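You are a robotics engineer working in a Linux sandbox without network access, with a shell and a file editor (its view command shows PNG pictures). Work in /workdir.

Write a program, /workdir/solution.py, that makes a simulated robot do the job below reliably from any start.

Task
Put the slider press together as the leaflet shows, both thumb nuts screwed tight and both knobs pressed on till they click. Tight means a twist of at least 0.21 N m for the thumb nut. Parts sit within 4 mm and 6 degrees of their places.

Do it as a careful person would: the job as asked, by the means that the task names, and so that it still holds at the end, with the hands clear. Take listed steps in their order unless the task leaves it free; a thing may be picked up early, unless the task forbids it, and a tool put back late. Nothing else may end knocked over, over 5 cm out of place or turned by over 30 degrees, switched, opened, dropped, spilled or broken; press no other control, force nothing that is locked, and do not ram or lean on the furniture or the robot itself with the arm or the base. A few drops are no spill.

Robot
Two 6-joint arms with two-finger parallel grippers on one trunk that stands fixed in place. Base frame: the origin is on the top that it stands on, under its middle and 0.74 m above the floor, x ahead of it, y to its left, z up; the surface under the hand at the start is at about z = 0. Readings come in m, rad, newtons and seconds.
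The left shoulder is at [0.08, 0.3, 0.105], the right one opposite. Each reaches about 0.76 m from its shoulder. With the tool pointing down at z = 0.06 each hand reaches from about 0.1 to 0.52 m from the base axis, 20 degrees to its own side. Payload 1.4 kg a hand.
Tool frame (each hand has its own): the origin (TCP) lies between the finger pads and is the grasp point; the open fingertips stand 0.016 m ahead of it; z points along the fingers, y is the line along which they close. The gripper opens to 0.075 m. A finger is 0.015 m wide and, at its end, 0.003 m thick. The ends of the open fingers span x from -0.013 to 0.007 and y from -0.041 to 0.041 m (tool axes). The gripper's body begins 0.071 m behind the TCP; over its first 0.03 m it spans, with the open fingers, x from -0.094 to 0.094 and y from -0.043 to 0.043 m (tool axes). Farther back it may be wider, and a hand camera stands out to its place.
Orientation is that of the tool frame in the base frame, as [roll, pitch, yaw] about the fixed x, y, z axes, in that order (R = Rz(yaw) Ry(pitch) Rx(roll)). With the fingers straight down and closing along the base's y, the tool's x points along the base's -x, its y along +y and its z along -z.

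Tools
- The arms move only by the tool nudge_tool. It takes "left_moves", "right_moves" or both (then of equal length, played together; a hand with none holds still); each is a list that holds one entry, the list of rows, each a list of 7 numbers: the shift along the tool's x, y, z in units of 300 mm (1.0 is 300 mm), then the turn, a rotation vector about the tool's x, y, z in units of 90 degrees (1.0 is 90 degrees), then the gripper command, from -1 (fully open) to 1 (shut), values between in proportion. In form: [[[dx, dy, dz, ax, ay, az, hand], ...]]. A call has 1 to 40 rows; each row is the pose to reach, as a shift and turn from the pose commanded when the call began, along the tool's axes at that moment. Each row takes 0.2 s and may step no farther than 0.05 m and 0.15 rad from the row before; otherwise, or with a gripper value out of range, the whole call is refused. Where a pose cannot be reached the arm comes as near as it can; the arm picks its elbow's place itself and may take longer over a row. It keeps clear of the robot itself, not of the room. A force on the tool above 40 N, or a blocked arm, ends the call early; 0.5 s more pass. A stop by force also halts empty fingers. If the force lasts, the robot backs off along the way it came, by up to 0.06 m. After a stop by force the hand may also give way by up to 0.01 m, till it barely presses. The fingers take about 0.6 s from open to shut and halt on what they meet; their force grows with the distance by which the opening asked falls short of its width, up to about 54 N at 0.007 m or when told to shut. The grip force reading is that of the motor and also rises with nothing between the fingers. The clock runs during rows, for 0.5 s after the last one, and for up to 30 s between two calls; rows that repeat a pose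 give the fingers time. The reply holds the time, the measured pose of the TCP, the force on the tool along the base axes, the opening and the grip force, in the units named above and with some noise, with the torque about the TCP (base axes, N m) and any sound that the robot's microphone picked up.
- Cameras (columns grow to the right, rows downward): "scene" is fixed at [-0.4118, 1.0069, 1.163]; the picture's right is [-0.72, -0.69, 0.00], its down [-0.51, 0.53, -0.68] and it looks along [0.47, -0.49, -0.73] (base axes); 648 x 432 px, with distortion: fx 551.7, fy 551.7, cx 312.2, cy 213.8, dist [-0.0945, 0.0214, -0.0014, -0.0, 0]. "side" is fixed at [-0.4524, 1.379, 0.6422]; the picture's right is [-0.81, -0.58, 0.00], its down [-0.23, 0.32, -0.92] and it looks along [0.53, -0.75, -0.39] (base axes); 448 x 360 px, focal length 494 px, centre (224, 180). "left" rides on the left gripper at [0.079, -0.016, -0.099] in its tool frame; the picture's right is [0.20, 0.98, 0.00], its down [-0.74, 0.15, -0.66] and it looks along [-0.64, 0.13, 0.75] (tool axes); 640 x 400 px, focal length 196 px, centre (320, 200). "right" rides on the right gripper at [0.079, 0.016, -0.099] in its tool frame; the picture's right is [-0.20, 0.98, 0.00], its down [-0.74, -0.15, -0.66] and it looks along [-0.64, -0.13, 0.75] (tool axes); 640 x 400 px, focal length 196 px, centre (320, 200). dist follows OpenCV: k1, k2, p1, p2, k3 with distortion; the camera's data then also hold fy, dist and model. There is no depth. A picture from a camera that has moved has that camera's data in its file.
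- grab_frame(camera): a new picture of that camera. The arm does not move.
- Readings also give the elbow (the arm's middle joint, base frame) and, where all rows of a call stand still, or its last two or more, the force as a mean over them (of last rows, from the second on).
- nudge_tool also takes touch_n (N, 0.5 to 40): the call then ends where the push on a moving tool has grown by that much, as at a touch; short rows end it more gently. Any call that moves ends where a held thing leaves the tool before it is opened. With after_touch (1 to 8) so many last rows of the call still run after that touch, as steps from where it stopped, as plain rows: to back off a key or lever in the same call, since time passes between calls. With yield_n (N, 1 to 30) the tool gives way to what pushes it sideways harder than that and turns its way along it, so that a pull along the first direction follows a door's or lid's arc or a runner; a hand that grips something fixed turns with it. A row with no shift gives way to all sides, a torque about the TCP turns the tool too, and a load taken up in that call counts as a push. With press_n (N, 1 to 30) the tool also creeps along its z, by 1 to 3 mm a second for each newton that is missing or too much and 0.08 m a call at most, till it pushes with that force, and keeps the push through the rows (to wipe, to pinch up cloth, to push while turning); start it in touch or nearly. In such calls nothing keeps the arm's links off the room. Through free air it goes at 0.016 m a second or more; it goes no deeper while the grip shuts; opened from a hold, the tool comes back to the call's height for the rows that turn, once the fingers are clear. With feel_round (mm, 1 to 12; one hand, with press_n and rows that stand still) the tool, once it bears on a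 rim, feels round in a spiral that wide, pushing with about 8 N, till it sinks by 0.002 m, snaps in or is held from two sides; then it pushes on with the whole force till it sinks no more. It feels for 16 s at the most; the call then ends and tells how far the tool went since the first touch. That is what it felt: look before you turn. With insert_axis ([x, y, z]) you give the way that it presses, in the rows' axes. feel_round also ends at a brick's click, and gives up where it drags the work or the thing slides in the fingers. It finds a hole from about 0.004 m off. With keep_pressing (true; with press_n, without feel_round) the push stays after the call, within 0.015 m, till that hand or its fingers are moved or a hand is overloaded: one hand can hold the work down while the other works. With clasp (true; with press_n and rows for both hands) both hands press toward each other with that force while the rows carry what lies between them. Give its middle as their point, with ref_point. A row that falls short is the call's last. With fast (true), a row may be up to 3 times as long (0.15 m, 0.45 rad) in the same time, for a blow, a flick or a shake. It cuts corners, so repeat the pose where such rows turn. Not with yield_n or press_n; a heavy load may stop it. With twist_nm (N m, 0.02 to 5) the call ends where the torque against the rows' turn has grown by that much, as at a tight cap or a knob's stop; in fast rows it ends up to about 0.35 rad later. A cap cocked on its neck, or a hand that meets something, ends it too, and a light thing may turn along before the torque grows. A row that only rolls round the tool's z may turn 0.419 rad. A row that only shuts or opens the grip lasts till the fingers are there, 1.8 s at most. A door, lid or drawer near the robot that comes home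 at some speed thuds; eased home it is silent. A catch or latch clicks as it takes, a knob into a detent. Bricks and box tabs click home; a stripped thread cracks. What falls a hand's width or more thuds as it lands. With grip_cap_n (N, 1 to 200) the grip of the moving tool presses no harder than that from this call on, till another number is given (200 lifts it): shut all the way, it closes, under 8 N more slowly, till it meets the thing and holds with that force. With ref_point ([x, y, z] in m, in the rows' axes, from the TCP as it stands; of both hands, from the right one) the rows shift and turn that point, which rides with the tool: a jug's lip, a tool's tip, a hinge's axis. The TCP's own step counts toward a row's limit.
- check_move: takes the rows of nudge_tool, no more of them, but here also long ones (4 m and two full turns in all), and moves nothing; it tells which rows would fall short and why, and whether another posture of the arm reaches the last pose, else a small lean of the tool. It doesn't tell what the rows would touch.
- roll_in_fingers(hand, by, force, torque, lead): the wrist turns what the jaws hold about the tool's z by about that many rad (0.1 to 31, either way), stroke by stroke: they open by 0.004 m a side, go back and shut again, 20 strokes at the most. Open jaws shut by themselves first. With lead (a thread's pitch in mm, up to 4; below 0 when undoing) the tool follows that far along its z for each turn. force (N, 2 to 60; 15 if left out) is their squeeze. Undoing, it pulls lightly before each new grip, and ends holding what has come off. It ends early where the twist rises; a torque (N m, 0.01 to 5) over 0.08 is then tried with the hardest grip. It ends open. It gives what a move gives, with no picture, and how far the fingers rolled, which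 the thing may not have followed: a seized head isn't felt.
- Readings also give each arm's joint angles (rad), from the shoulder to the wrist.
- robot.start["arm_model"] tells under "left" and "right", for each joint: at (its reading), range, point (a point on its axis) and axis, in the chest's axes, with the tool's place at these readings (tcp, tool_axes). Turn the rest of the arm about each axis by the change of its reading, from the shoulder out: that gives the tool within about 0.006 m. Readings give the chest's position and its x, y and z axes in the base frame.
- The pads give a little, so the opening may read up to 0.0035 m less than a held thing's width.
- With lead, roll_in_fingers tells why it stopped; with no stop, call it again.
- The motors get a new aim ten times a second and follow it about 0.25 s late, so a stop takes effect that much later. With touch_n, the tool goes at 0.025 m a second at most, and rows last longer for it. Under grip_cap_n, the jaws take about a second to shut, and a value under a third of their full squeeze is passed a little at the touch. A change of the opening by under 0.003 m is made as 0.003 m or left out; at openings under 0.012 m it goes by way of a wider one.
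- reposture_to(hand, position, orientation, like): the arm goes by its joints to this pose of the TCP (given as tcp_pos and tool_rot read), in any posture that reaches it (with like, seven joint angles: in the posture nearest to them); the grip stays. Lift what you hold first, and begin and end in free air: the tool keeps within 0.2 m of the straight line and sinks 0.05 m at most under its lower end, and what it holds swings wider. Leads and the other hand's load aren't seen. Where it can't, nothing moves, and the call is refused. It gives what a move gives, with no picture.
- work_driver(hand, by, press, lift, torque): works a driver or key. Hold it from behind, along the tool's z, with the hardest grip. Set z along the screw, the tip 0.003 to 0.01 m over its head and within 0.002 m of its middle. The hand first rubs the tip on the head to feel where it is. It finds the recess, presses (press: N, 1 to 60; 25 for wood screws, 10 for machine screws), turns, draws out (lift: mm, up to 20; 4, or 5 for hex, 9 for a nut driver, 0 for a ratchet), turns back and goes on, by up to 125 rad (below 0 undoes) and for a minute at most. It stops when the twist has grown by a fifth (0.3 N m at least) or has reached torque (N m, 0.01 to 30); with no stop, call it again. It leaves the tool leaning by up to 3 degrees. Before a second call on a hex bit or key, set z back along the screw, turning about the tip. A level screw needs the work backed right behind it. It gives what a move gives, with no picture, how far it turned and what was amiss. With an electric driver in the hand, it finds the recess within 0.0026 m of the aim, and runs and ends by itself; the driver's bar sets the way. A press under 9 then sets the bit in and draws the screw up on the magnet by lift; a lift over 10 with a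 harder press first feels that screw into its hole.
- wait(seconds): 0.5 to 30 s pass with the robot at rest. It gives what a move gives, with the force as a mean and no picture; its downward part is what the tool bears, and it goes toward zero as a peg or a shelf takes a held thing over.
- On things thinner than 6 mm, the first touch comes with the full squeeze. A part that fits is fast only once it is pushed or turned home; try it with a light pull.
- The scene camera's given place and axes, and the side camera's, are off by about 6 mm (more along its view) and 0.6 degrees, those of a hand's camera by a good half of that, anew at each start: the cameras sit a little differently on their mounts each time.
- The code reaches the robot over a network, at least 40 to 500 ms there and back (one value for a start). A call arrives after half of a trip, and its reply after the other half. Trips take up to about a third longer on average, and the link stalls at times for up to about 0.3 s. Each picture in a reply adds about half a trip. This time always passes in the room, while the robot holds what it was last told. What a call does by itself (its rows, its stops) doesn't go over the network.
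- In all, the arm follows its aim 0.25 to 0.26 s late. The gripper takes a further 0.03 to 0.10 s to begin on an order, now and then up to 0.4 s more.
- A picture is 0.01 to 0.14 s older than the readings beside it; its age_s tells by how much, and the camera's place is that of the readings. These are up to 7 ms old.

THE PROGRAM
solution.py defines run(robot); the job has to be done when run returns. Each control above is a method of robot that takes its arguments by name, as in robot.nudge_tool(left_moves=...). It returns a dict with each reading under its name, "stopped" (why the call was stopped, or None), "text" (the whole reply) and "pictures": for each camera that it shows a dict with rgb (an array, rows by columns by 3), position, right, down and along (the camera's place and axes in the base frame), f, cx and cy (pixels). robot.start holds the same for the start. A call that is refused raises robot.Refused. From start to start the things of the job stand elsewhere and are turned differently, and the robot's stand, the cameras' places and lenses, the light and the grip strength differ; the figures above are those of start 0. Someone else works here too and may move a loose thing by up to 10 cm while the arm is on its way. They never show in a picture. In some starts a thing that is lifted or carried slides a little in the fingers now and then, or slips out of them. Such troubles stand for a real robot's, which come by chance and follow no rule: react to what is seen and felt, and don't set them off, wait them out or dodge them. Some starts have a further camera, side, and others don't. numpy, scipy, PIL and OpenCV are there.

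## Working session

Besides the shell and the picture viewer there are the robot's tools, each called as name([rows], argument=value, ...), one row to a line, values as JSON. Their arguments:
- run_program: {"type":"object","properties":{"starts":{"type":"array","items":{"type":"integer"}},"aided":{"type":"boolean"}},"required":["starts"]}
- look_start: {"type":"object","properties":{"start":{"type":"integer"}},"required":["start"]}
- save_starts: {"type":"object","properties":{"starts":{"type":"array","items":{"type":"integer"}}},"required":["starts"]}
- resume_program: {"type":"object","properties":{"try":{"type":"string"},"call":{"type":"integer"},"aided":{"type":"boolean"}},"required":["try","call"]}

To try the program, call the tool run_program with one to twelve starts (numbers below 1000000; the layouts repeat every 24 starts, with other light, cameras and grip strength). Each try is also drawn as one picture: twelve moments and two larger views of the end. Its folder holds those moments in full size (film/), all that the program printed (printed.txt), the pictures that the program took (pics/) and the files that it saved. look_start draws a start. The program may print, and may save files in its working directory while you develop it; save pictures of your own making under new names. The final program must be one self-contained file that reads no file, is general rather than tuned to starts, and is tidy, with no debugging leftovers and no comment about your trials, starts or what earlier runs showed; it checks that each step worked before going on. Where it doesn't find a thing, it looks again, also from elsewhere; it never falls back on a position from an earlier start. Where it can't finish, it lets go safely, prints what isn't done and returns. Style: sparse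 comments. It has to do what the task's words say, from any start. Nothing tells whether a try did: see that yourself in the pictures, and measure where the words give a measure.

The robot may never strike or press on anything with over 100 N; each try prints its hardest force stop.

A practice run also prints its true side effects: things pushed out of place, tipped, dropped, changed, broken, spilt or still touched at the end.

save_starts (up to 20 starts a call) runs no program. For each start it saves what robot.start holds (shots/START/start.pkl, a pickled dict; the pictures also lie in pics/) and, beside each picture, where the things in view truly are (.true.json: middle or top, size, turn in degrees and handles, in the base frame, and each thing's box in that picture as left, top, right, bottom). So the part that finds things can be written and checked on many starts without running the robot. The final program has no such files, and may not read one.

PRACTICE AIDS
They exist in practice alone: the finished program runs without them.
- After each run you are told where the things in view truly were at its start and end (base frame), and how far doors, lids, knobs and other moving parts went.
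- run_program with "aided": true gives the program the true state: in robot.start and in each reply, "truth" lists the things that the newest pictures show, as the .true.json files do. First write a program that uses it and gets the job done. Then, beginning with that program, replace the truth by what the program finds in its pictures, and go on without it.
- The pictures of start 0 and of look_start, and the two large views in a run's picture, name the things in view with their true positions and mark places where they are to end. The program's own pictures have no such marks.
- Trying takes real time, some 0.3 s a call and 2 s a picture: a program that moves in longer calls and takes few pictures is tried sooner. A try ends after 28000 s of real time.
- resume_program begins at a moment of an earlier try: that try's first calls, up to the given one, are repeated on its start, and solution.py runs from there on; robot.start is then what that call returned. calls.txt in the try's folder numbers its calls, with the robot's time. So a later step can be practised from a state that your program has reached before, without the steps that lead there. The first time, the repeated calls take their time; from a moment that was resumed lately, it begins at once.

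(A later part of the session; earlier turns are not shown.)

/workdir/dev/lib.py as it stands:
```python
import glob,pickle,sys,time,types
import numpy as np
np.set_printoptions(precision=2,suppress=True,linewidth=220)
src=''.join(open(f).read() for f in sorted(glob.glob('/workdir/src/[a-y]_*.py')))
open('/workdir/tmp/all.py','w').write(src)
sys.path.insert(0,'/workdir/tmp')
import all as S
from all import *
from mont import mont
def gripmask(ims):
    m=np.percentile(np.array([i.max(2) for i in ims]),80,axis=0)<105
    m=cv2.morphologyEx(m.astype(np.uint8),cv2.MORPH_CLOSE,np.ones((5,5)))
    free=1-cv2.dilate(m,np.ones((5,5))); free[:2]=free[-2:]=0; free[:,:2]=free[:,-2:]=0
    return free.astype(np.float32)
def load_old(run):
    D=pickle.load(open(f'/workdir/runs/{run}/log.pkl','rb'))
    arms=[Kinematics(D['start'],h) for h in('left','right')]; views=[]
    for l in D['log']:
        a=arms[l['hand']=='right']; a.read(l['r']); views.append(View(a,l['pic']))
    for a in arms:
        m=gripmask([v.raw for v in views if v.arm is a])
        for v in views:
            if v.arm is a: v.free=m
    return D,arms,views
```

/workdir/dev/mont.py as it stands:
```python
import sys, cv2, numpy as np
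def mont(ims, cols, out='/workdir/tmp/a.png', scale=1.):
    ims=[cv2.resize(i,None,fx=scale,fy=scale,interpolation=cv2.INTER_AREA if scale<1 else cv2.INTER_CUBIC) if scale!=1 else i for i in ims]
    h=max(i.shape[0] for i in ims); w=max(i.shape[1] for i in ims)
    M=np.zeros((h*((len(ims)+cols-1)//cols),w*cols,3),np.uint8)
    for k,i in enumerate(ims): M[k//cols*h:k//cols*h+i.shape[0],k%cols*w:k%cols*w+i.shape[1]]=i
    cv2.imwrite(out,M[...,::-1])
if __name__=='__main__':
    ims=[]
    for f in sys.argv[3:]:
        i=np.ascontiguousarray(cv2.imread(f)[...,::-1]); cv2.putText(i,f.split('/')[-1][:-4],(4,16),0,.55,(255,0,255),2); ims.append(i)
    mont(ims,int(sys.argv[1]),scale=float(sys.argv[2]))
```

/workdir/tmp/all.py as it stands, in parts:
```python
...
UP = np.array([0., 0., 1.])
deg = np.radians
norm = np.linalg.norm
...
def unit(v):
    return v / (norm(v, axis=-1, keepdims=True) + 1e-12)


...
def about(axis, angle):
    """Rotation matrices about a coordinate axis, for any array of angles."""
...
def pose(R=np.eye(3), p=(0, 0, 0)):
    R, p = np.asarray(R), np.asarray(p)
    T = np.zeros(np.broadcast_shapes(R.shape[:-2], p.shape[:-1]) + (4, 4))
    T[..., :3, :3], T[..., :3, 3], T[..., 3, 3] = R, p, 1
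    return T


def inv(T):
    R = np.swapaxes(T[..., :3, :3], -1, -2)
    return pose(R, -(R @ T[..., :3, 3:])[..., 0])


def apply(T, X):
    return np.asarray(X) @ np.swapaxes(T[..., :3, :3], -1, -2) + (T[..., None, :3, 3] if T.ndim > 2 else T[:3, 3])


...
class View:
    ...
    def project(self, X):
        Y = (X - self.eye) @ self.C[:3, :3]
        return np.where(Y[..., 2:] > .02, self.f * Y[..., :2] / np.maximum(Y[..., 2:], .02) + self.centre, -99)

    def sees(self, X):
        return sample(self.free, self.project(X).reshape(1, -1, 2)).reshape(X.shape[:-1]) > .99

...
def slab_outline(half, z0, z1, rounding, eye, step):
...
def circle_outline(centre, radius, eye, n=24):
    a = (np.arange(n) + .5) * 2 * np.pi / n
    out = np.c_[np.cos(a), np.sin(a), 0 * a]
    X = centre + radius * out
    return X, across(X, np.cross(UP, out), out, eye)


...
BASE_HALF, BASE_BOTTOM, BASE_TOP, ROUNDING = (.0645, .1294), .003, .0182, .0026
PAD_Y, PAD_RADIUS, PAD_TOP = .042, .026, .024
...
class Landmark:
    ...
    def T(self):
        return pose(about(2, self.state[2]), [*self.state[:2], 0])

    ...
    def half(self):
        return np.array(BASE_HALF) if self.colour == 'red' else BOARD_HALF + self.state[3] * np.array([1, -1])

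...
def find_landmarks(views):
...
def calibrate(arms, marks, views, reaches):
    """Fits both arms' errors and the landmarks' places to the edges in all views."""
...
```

View /workdir/tmp/a.png

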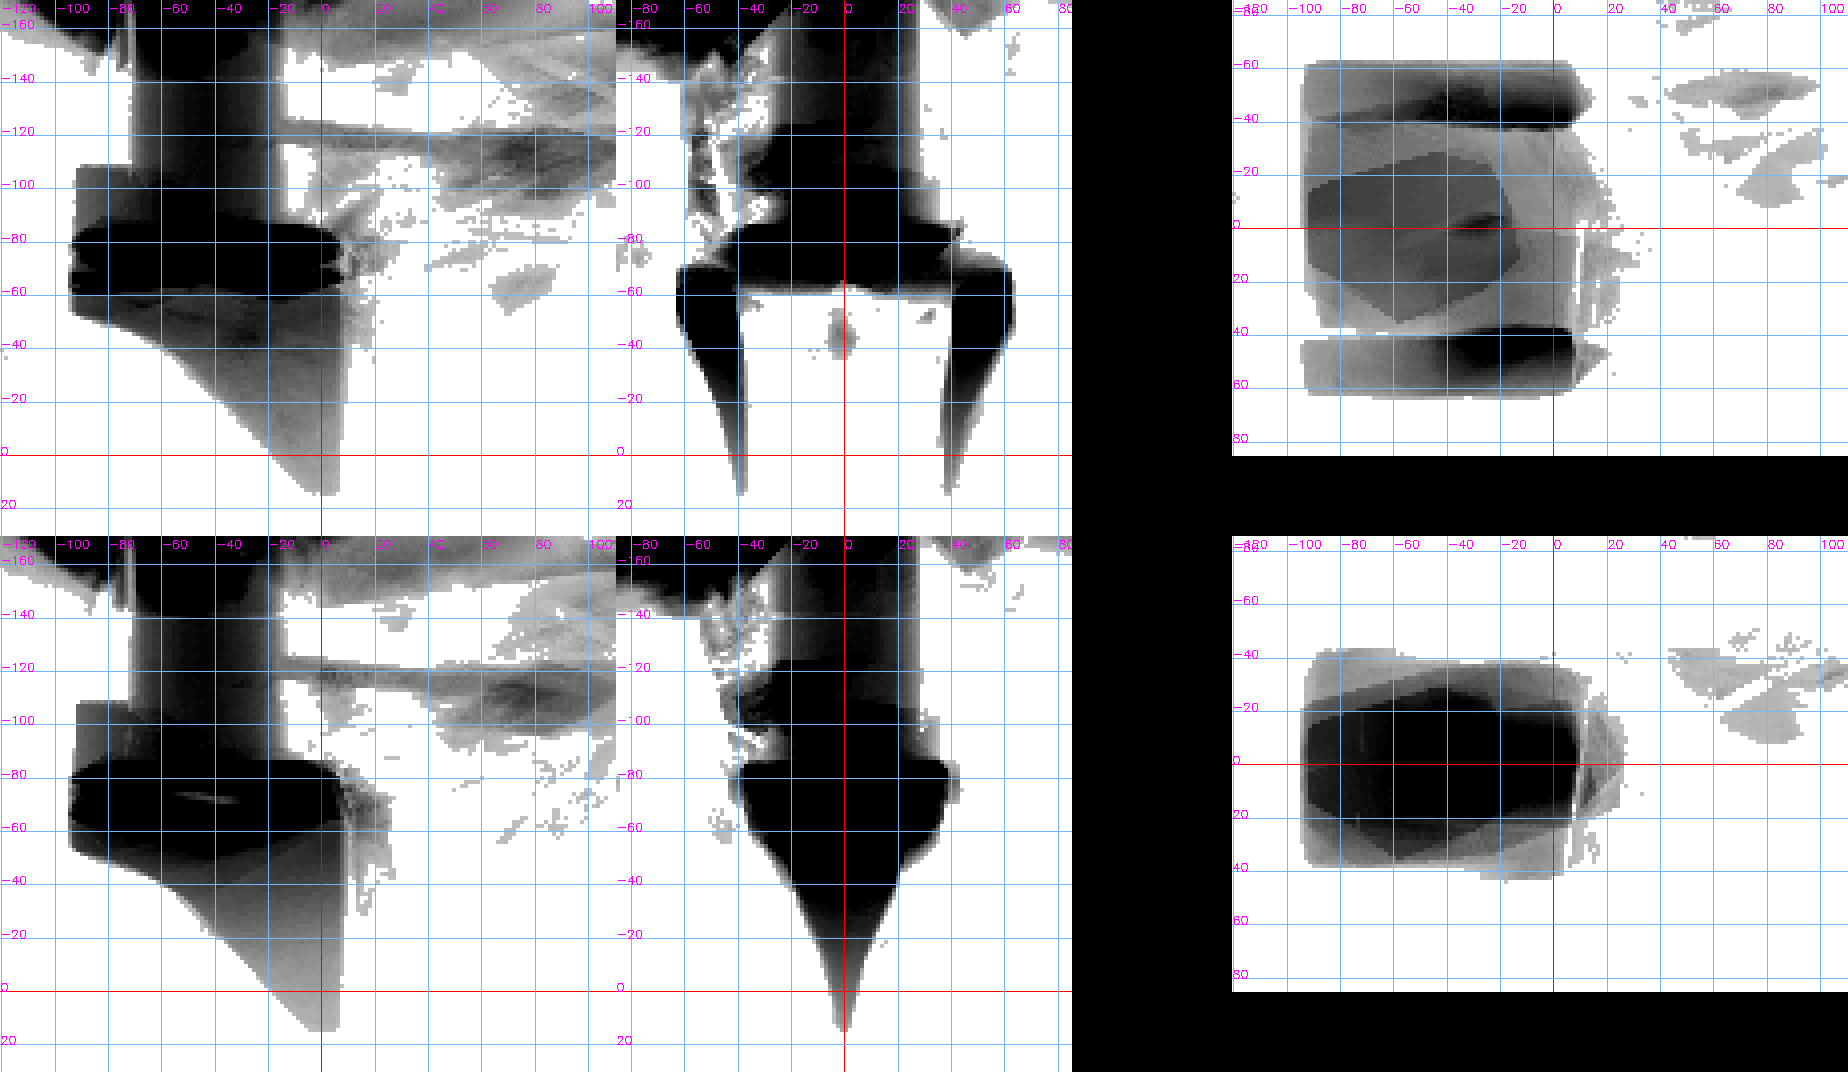

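```bash
cd /workdir
cd src; cat > e_parts.py <<'E'


# ---------------------------------------------------------------- parts
# A part's origin is the middle of its underside when it stands as the leaflet shows it.

class Round:
    """A turned part: a stack of (bore radius, radius, bottom, top)."""

    def __init__(self, name, colour, stack):
        self.name, self.colour, self.stack = name, colour, np.array(stack)
        self.radius, self.height = self.stack[:, 1].max(), self.stack[:, 3].max()
        a = np.arange(16) * np.pi / 8
        self.hull = np.vstack([np.c_[r * np.cos(a), r * np.sin(a), z + 0 * a]
                               for _, r, z0, z1 in self.stack for z in np.linspace(z0, z1, 2 + int((z1 - z0) / .02))])

    def distance(self, X):
        r, z = np.hypot(X[..., 0], X[..., 1]), X[..., 2]
        return np.min([corner_distance(r - b, np.abs(z - (z0 + z1) / 2) - (z1 - z0) / 2)
                       for _, b, z0, z1 in self.stack], 0)

    def hides(self, X, eye):
        d = eye - X
        X = X + .0006 * unit(d)
        dz = np.where(np.abs(d[:, 2]) < 1e-9, 1e-9, d[:, 2])
        a, b, c = np.sum(d[:, :2] ** 2, 1) + 1e-12, np.sum(X[:, :2] * d[:, :2], 1), np.sum(X[:, :2] ** 2, 1)
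        bore, radius, z0, z1 = self.stack.T[..., None]
        ends = (np.stack([z0 + 1e-4, z1 - 1e-4]) - X[:, 2]) / dz
        t0, t1 = np.clip(ends.min(0), 0, 1), np.clip(ends.max(0), 0, 1)
        t = np.stack([np.clip(-b / a, t0, t1), t0, t1])
        r = np.sqrt(np.maximum(a * t * t + 2 * b * t + c, 0))
        return np.any((t1 > t0) & (r[0] < radius - 2e-4) & (r.max(0) > bore + 2e-4), 0)

    def outline(self, eye, step=.003):
        pieces = []
        for k, (bore, radius, z0, z1) in enumerate(self.stack):
            for z, beside in ((z0, k - 1), (z1, k + 1)):
                other = self.stack[beside] if 0 <= beside < len(self.stack) else (-1, -1)
                for r, same, sign in ((radius, other[1], 1), (bore, other[0], -1)):
                    if r > 0 and r != same:
                        X, m = circle_outline([0, 0, z], r, eye, int(np.clip(6.3 * r / step, 8, 40)))
                        pieces.append((X, sign * m))
            away = np.hypot(*eye[:2])
            if away > 1.2 * radius:
                z = np.linspace(z0, z1, 2 + int((z1 - z0) / step / 1.5) + 1)[1:-1, None]
                for a in np.arctan2(eye[1], eye[0]) + np.arccos(radius / away) * np.array([-1, 1]):
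                    out = np.array([np.cos(a), np.sin(a), 0])
                    pieces.append((radius * out + z * UP, out + 0 * z))
        X, m = (np.vstack(p) for p in zip(*pieces))
        seen = ~self.hides(X, eye)
        return X[seen], m[seen]


class Block:
    def __init__(self, name, half, height, colour=None, holes=()):
        self.name, self.half, self.height, self.colour, self.holes = name, np.array(half), height, colour, holes
        self.radius = norm(half)
        steps = [np.linspace(-h, h, 2 + int(h / .008)) for h in half]
        self.hull = np.stack(np.meshgrid(*steps, [0, height]), -1).reshape(-1, 3)

    def distance(self, X):
        flat = corner_distance(np.abs(X[..., 0]) - self.half[0], np.abs(X[..., 1]) - self.half[1])
        return corner_distance(flat, np.abs(X[..., 2] - self.height / 2) - self.height / 2)

    def hides(self, X, eye):
        d = eye - X
        X = X + .001 * unit(d)
        ends = (np.array([[*-self.half, 0], [*self.half, self.height]])[:, None] - X) / np.where(d == 0, 1e-9, d)
        return np.maximum(ends.min(0).max(1), 0) < np.minimum(ends.max(0).min(1), 1)

    def outline(self, eye, step=.003):
        if eye[2] < self.height / 2:
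            X, m = self.outline(eye * [1, 1, -1] + self.height * UP, step)
            return X * [1, 1, -1] + self.height * UP, m * [1, 1, -1]
        pieces = [slab_outline(self.half, 0, self.height, .001, eye, 1.5 * step)]
        for y, r in self.holes:
            X, m = circle_outline([0, y, self.height], r, eye, int(np.clip(6.3 * r / step, 10, 24)))
            pieces.append((X, -m))
        return tuple(np.vstack(p) for p in zip(*pieces))


def corner_distance(a, b):
    return np.hypot(np.maximum(a, 0), np.maximum(b, 0)) + np.minimum(np.maximum(a, b), 0)


POST_Y, POST_SHOULDER, POST_TOP = .106, .104, .129
DISC = Round('disc', 'white', [(0, .0255, 0, .012)])
RING = Round('ring', None, [(.027, .03, 0, .042)])
PLUNGER = Round('plunger', 'white', [(0, .0255, 0, .012), (0, .006, .012, .106)])
NUT = Round('thumb nut', None, [(.004, .0145, 0, .015)])
BUSH = Round('bush', 'yellow', [(.0066, .0105, 0, .016), (.0066, .014, .016, .022)])
KNOB = Round('knob', 'black', [(.0062, .012, 0, .016), (0, .017, .016, .033)])
BRIDGE = Block('bridge', (.018, .124), .012, 'red', [(-POST_Y, .0047), (-PAD_Y, .011), (PAD_Y, .011), (POST_Y, .0047)])
POST = Round('post', None, [(0, .008, BASE_TOP, POST_SHOULDER), (0, .004, POST_SHOULDER, POST_TOP)])
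PAD = Round('pad', None, [(0, PAD_RADIUS, BASE_TOP, PAD_TOP), (0, .003, PAD_TOP, .03)])


class Thing:
    def __init__(self, shape, T):
        self.shape, self.T = shape, T
        self.fitted = False

    @property
    def axis(self):
        return self.T[:3, 2]

    @property
    def middle(self):
        return apply(self.T, [0, 0, self.shape.height / 2])

    def distance(self, X):
        return self.shape.distance(apply(inv(self.T), X))

    def hides(self, X, eye):
        back = inv(self.T)
        return self.shape.hides(apply(back, X), apply(back, eye))
E
cd ../dev; cat > t_dims.py <<'E'
from lib import *
from scipy.optimize import least_squares
NAMES={'forming disc':DISC,'forming ring':RING,'plunger':PLUNGER,'thumb nut':NUT,'guide bush':BUSH,'press knob':KNOB,'press bridge':BRIDGE}
ims={}
for run in('005_start12','005_start17','007_start20'):
    D,arms,views=load_old(run); marks=find_landmarks(views); calibrate(arms,marks,views,(30,20,12,6,3,3))
    tr={tuple(t['centre']):t for l in D['log'] for t in l['truth']}.values()
    B=[t for t in tr if t['name']=='press base'][0]; G=marks[0].T@inv(pose(p=[*B['centre'][:2],0]))
    th=[Thing(NAMES[t['name']],G@pose(about(2,deg(t['yaw']+90)),np.array(t['centre'])-[0,0,NAMES[t['name']].height/2])) for t in tr if t['name'] in NAMES and t['tilt']==0]
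    th+=[Thing(POST,marks[0].T@pose(p=[0,y,0])) for y in(-POST_Y,POST_Y)]+[Thing(PAD,marks[0].T@pose(p=[0,y,0])) for y in(-PAD_Y,PAD_Y)]
    for t in th:
        for v in views:
            c=t.middle if t.shape is not POST else apply(t.T,[0,0,.112]); c=apply(t.T,[0,0,.024]) if t.shape is PAD else c
            h=.024 if t.shape is POST else 1.15*max(t.shape.radius,t.shape.height/2)
            if not v.sees(c+h*.8*np.array([[1,0,0],[-1,0,0],[0,1,0],[0,-1,0],[0,0,1],[0,0,-1]])).all(): continue
            d=norm(c-v.eye); z=(c-v.eye)/d; x=unit(np.cross(z,UP)); y=np.cross(z,x); s=np.linspace(-h,h,310)
            im=cv2.remap(v.raw,*v.project(c+s[None,:,None]*x+s[:,None,None]*y).astype(np.float32).transpose(2,0,1),cv2.INTER_CUBIC)
            X,m=t.shape.outline(apply(inv(t.T),v.eye),.002); W=apply(t.T,X)-v.eye; W=W/(W@z)[:,None]*d
            for a,b in np.c_[W@x,W@y]/h*154.5+154.5: cv2.circle(im,(int(a),int(b)),1,(0,255,0),-1)
            ims.setdefault(t.shape.name,[]).append((d*(z@v.C[:3,2])*(1.6+z[2]),im))
mont([i for n in ims for _,i in sorted(ims[n],key=lambda a:a[0])[:(4 if n=='post' else 2)]],5)
E
python3 t_dims.py
```

```text
(no output)
```

View /workdir/tmp/a.png

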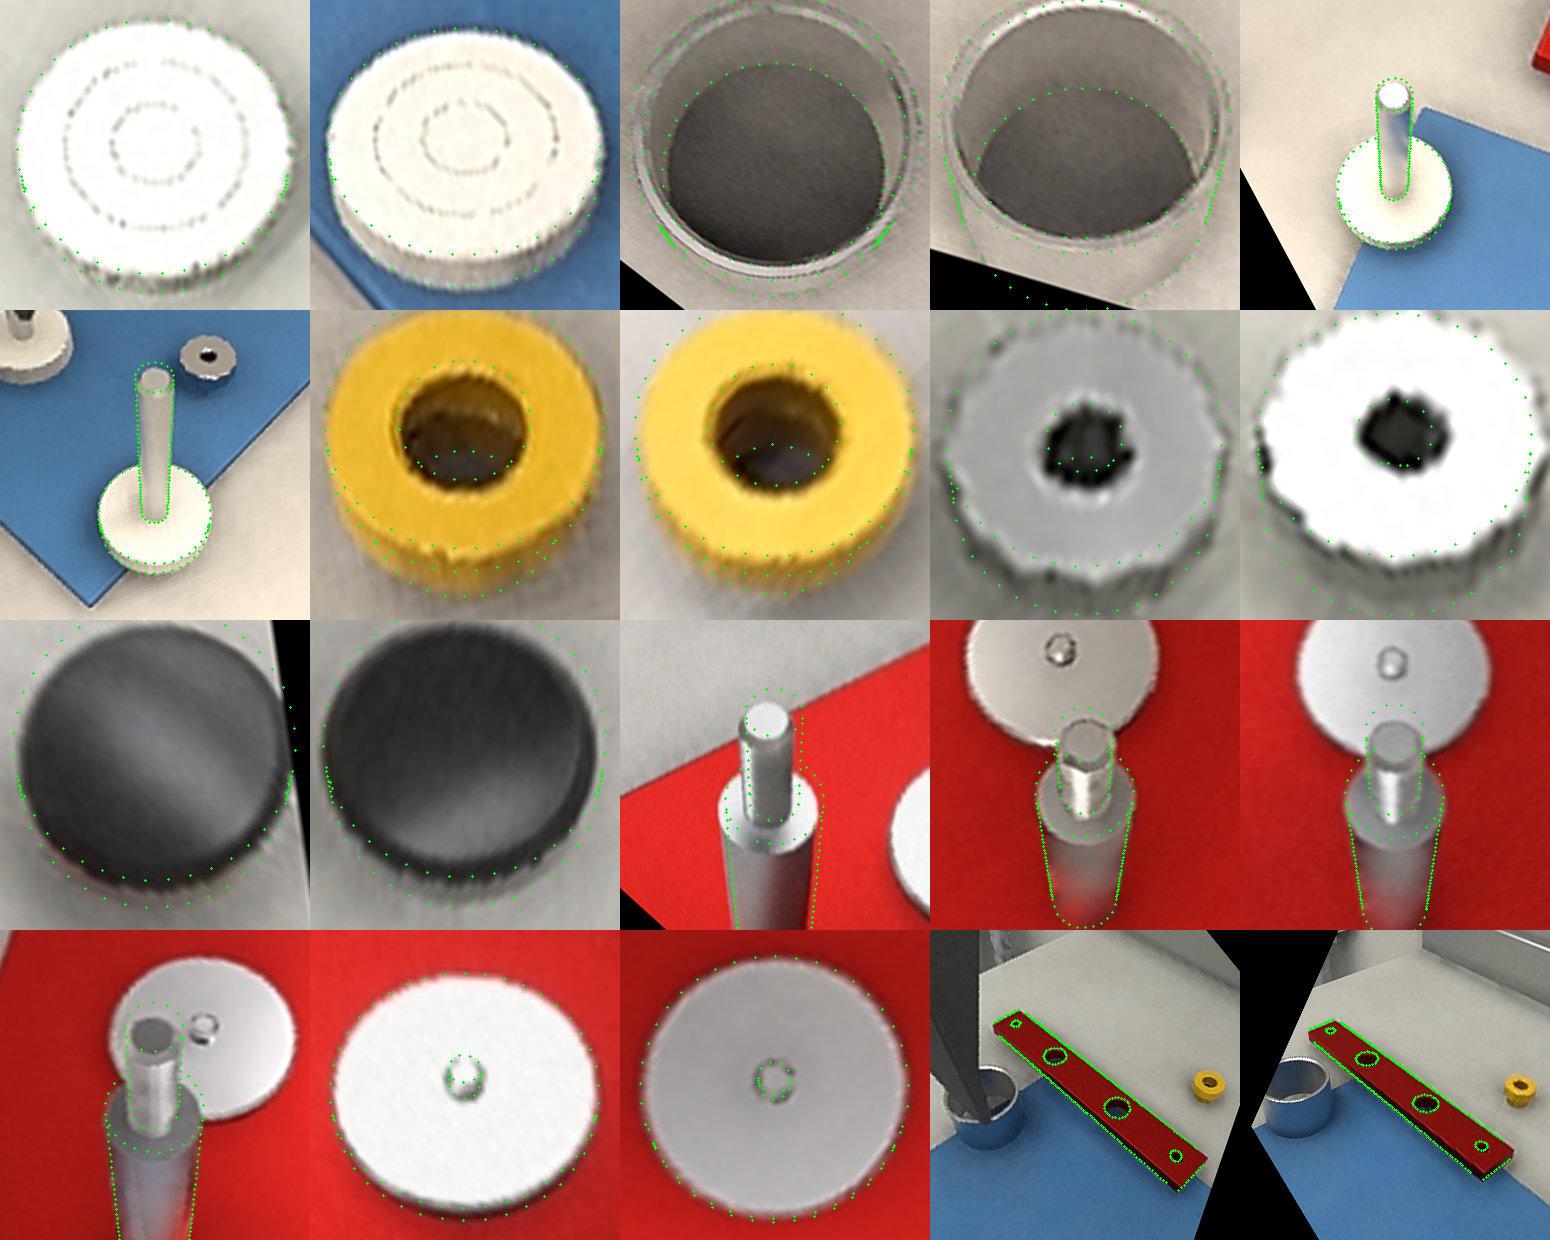

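```bash
cd /workdir; ls; wc -l src/* dev/*; cat src/a_geom.py src/b_arm.py
```

```text
dev
pics
runs
shots
solution.py
src
start0
tmp
  158 src/a_geom.py
   93 src/b_arm.py
  120 src/c_vision.py
  127 src/d_calib.py
  115 src/e_parts.py
   32 dev/armfit.py
   48 dev/ba.py
   71 dev/core0.py
   19 dev/crops.py
   20 dev/e1.py
   31 dev/e2.py
   38 dev/e3.py
   40 dev/e4.py
   24 dev/lib.py
   12 dev/mont.py
   37 dev/t_cal.py
   21 dev/t_carve.py
   21 dev/t_dims.py
   45 dev/t_geo.py
   17 dev/t_kin.py
   48 dev/v0.py
 1137 total
"""Assembles the slider press: discs, rings, plungers, bridge, thumb nuts, bushes, knobs.

Units are m and rad. The hand cameras first survey the table and calibrate both arms against
the press base and the boards; every part is then found, gripped, measured in the fingers,
fitted and checked by camera.
"""
import numpy as np
import cv2

UP = np.array([0., 0., 1.])
deg = np.radians
norm = np.linalg.norm


# ---------------------------------------------------------------- geometry

def unit(v):
    return v / (norm(v, axis=-1, keepdims=True) + 1e-12)


def rot(v):
    return cv2.Rodrigues(np.asarray(v, float))[0]


def rotvec(R):
    w = np.array([R[2, 1] - R[1, 2], R[0, 2] - R[2, 0], R[1, 0] - R[0, 1]]) / 2
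    s, c = norm(w), (np.trace(R) - 1) / 2
    if s < 1e-6:
        return w if c > 0 else cv2.Rodrigues(np.ascontiguousarray(R))[0].ravel()
    return w * np.arctan2(s, c) / s


def about(axis, angle):
    """Rotation matrices about a coordinate axis, for any array of angles."""
    angle = np.asarray(angle, float)
    R = np.zeros(angle.shape + (3, 3))
    a, b = (axis + 1) % 3, (axis + 2) % 3
    R[..., axis, axis] = 1
    R[..., a, a] = R[..., b, b] = np.cos(angle)
    R[..., b, a] = np.sin(angle)
    R[..., a, b] = -np.sin(angle)
    return R


def pose(R=np.eye(3), p=(0, 0, 0)):
    R, p = np.asarray(R), np.asarray(p)
    T = np.zeros(np.broadcast_shapes(R.shape[:-2], p.shape[:-1]) + (4, 4))
    T[..., :3, :3], T[..., :3, 3], T[..., 3, 3] = R, p, 1
    return T


def inv(T):
    R = np.swapaxes(T[..., :3, :3], -1, -2)
    return pose(R, -(R @ T[..., :3, 3:])[..., 0])


def apply(T, X):
    return np.asarray(X) @ np.swapaxes(T[..., :3, :3], -1, -2) + (T[..., None, :3, 3] if T.ndim > 2 else T[:3, 3])


def shifted(T, d):
    return pose(T[..., :3, :3], T[..., :3, 3] + d)


def moved(T, x):
    """T shifted by x[:3] and turned about its own origin by x[3:], both along the base axes."""
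    return pose(rot(x[3:6]) @ T[:3, :3], T[:3, 3] + x[:3])


def motion(A, B):
    """The x for which moved(A, x) is B."""
    return np.r_[B[:3, 3] - A[:3, 3], rotvec(B[:3, :3] @ A[:3, :3].T)]


def turn_onto(a, b):
    w = np.cross(a, b)
    if norm(w) < 1e-9:
        return np.eye(3) if a @ b > 0 else rot(np.pi * unit(np.cross(a, [1, .1, .2])))
    return rot(unit(w) * np.arctan2(norm(w), a @ b))


def angle_between(a, b):
    return np.arctan2(norm(np.cross(a, b), axis=-1), np.sum(a * b, axis=-1))


def wrap(a):
    return (a + np.pi) % (2 * np.pi) - np.pi


DOWN = np.diag([-1., 1., -1.])


def tool(yaw, pitch=0., roll=0.):
    """Tool orientation: fingers down, then leaning towards yaw by pitch, then rolled."""
    return about(2, yaw) @ about(1, -np.asarray(pitch)) @ DOWN @ about(2, roll)


# ---------------------------------------------------------------- kinematics
# Joints here: swing, shoulder, elbow, wrist pitch, wrist lean, roll; the same for both arms.

SHOULDER = np.array([.02, 0, .105])
UPPER_ARM, FOREARM, FOREARM_BEND, WRIST = .264, .252, .2405, .074
HAND = np.array([.044, 0, .1664])


def chain(j):
    """Tool pose, joint points and joint axes in the frame of the arm's foot."""
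    j = np.asarray(j)
    swing = about(2, j[..., 0])
    out, side = swing[..., 0], swing[..., 1]

    def link(length, angle):
        return length * (np.sin(angle)[..., None] * out + np.cos(angle)[..., None] * UP)

    pitch = j[..., 1] + j[..., 2] + j[..., 3]
    shoulder = swing @ SHOULDER
    elbow = shoulder + link(UPPER_ARM, j[..., 1])
    wrist = elbow + link(FOREARM, j[..., 1] + j[..., 2] - FOREARM_BEND)
    hub = wrist + link(WRIST, pitch)
    pitched = swing @ about(1, pitch - np.pi)
    leaned = pitched @ about(0, j[..., 4])
    R = leaned @ about(2, j[..., 5]) @ DOWN
    points = np.stack([0 * out, shoulder, elbow, wrist, hub, hub], -2)
    axes = np.stack([swing[..., 2], side, side, side, pitched[..., 0], leaned[..., 2]], -2)
    return pose(R, hub + R @ HAND), points, axes


def joints_for(T):
    """Joint angles for tool poses in the frame of the arm's foot; nan where out of reach."""
    R = T[..., :3, :3]
    hub = T[..., :3, 3] - R @ HAND
    swing = np.arctan2(hub[..., 1], hub[..., 0])
    M = about(2, -swing) @ R @ DOWN
    tip = np.arctan2(M[..., 0, 2], M[..., 2, 2])
    lean = -np.arcsin(np.clip(M[..., 1, 2], -1, 1))
    roll = np.arctan2(M[..., 1, 0], M[..., 1, 1])
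    pitch = tip + np.pi
    r = np.hypot(hub[..., 0], hub[..., 1]) - SHOULDER[0] - WRIST * np.sin(pitch)
    z = hub[..., 2] - SHOULDER[2] - WRIST * np.cos(pitch)
    c = (r * r + z * z - UPPER_ARM ** 2 - FOREARM ** 2) / (2 * UPPER_ARM * FOREARM)
    bend = np.where(np.abs(c) < 1, np.arccos(np.clip(c, -1, 1)), np.nan)
    shoulder = np.arctan2(r, z) - np.arctan2(FOREARM * np.sin(bend), UPPER_ARM + FOREARM * np.cos(bend))
    elbow = bend + FOREARM_BEND
    return np.stack([swing, shoulder, elbow, pitch - shoulder - elbow, lean, roll], -1)


def jacobian(points, axes, p):
    return np.concatenate([np.cross(axes, p[..., None, :] - points), axes], -1).swapaxes(-1, -2)


def gravity_torque(j):
    T, P, A = chain(j)
    hand = T[..., :3, 3] + T[..., :3, :3] @ [-.035, 0, -.08]
    middles = [(P[..., k, :] + P[..., k + 1, :]) / 2 for k in (1, 2, 3, 4)] + [hand]
    torque = np.zeros(np.shape(j))
    for k, (mass, c) in enumerate(zip((1.4, 1., .45, .4, .8), middles), 2):
        torque[..., :k] += np.sum(A * np.cross(c[..., None, :] - P, -9.81 * mass * UP), -1)[..., :k]
    return torque


# ---------------------------------------------------------------- arms

class Trouble(Exception):
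    """A step did not work."""


# What separates the true arm from its readings: foot pose, joint zeros, sag per N m,
# play (swing, lean, roll) and the camera's seat, each with its expected spread.
FOOT, ZERO, SAG, PLAY, SEAT = slice(0, 6), slice(6, 12), slice(12, 16), slice(16, 19), slice(19, 25)
SPREAD = np.r_[[.008] * 3, [.02] * 3, [.03] * 6, .002, .004, .01, .02, [.002, .003, .004], [.004] * 3, [.008] * 3]


class Kinematics:
    def __init__(self, start, name):
        self.name, self.side = name, 1 if name == 'left' else -1
        model = start['arm_model'][name]
        self.foot = pose(p=[model['point'][0][0], model['point'][0][1], 0])
        ends = np.array([self.own_joints(q) for q in np.array(model['range']).T])
        self.low, self.high = ends.min(0), ends.max(0)
        self.error = np.zeros(len(SPREAD))
        self.swung = 0.
        self.j = None
        self.read(start)
        picture = start['pictures'][name]
        U, _, V = np.linalg.svd(np.array([picture['right'], picture['down'], picture['along']]).T)
        self.camera_seat = inv(self.reading) @ pose(U @ V, picture['position'])

    def own_joints(self, q):
        return np.array([-self.side * q[0], q[1], q[3], q[4], self.side * (q[5] - np.pi / 2), self.side * q[6]])

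    def read(self, reply):
        roll, pitch, yaw = reply[self.name + '_tool_rot']
        self.reading = pose(about(2, yaw) @ about(1, pitch) @ about(0, roll), reply[self.name + '_tcp_pos'])
        j = self.own_joints(reply[self.name + '_joint angles'])
        T, points, axes = chain(j)
        weight = np.array([5., 5, 5, 1, 1, 1])
        J = jacobian(points, axes, T[:3, 3]) * weight[:, None]
        j = j + np.linalg.solve(J.T @ J + np.eye(6), J.T @ (weight * motion(self.foot @ T, self.reading)))
        if self.j is not None:
            self.swung = np.clip(self.swung + (j[0] - self.j[0]) / .004, -1, 1)
        self.j = j
        self.width = reply[self.name + '_grip_width']

    @staticmethod
    def slack(j, swung=0.):
        """How each joint answers to its zero, sag and play."""
        torque = gravity_torque(j)
        M = np.zeros(np.shape(j) + (13,))
        M[..., range(6), range(6)] = 1
        M[..., range(1, 5), range(6, 10)] = torque[..., 1:5] - [5, 6, 1, 0]
        M[..., 0, 10] = swung
        M[..., [4, 5], [11, 12]] = np.tanh(torque[..., 4:] / .04)
        return M

    def true_foot(self):
        return moved(self.foot, self.error[FOOT])

    def true_joints(self, j, swung=0.):
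        return j + self.slack(j, swung) @ self.error[6:19]

    def tool_pose(self, j, swung=0.):
        return self.true_foot() @ chain(self.true_joints(j, swung))[0]

    def joints(self, T):
        """The readings at which the tool truly stands at T; nan where it cannot."""
        true = joints_for(inv(self.true_foot()) @ T)
        j = true - self.error[ZERO]
        for _ in range(2):
            j = j + true - self.true_joints(j)
        return j

    def spare(self, j):
        """Distance from the nearest joint limit or from the stretched elbow."""
        low = np.maximum(self.low, [-9, -9, FOREARM_BEND + .25, -9, -9, -9])
        return np.nan_to_num(np.minimum(j - low, self.high - j).min(-1), nan=-1.)

    def camera_in_tool(self):
        return moved(self.camera_seat, self.error[SEAT])

    def camera_pose(self, j, swung):
        """The camera's true pose, and its derivative by the arm's errors."""
        slack, foot = self.slack(j, swung), self.true_foot()
        T, points, axes = chain(j + slack @ self.error[6:19])
        T = foot @ T
        C = T @ self.camera_in_tool()
        J = np.zeros((6, len(SPREAD)))
        J[:, FOOT] = np.eye(6)
        J[:3, 3:6] = np.cross(np.eye(3), C[:3, 3] - foot[:3, 3]).T
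        J[:, 6:19] = jacobian(apply(foot, points), axes @ foot[:3, :3].T, C[:3, 3]) @ slack
        J[:, SEAT] = np.kron(np.eye(2), T[:3, :3])
        return C, J
```

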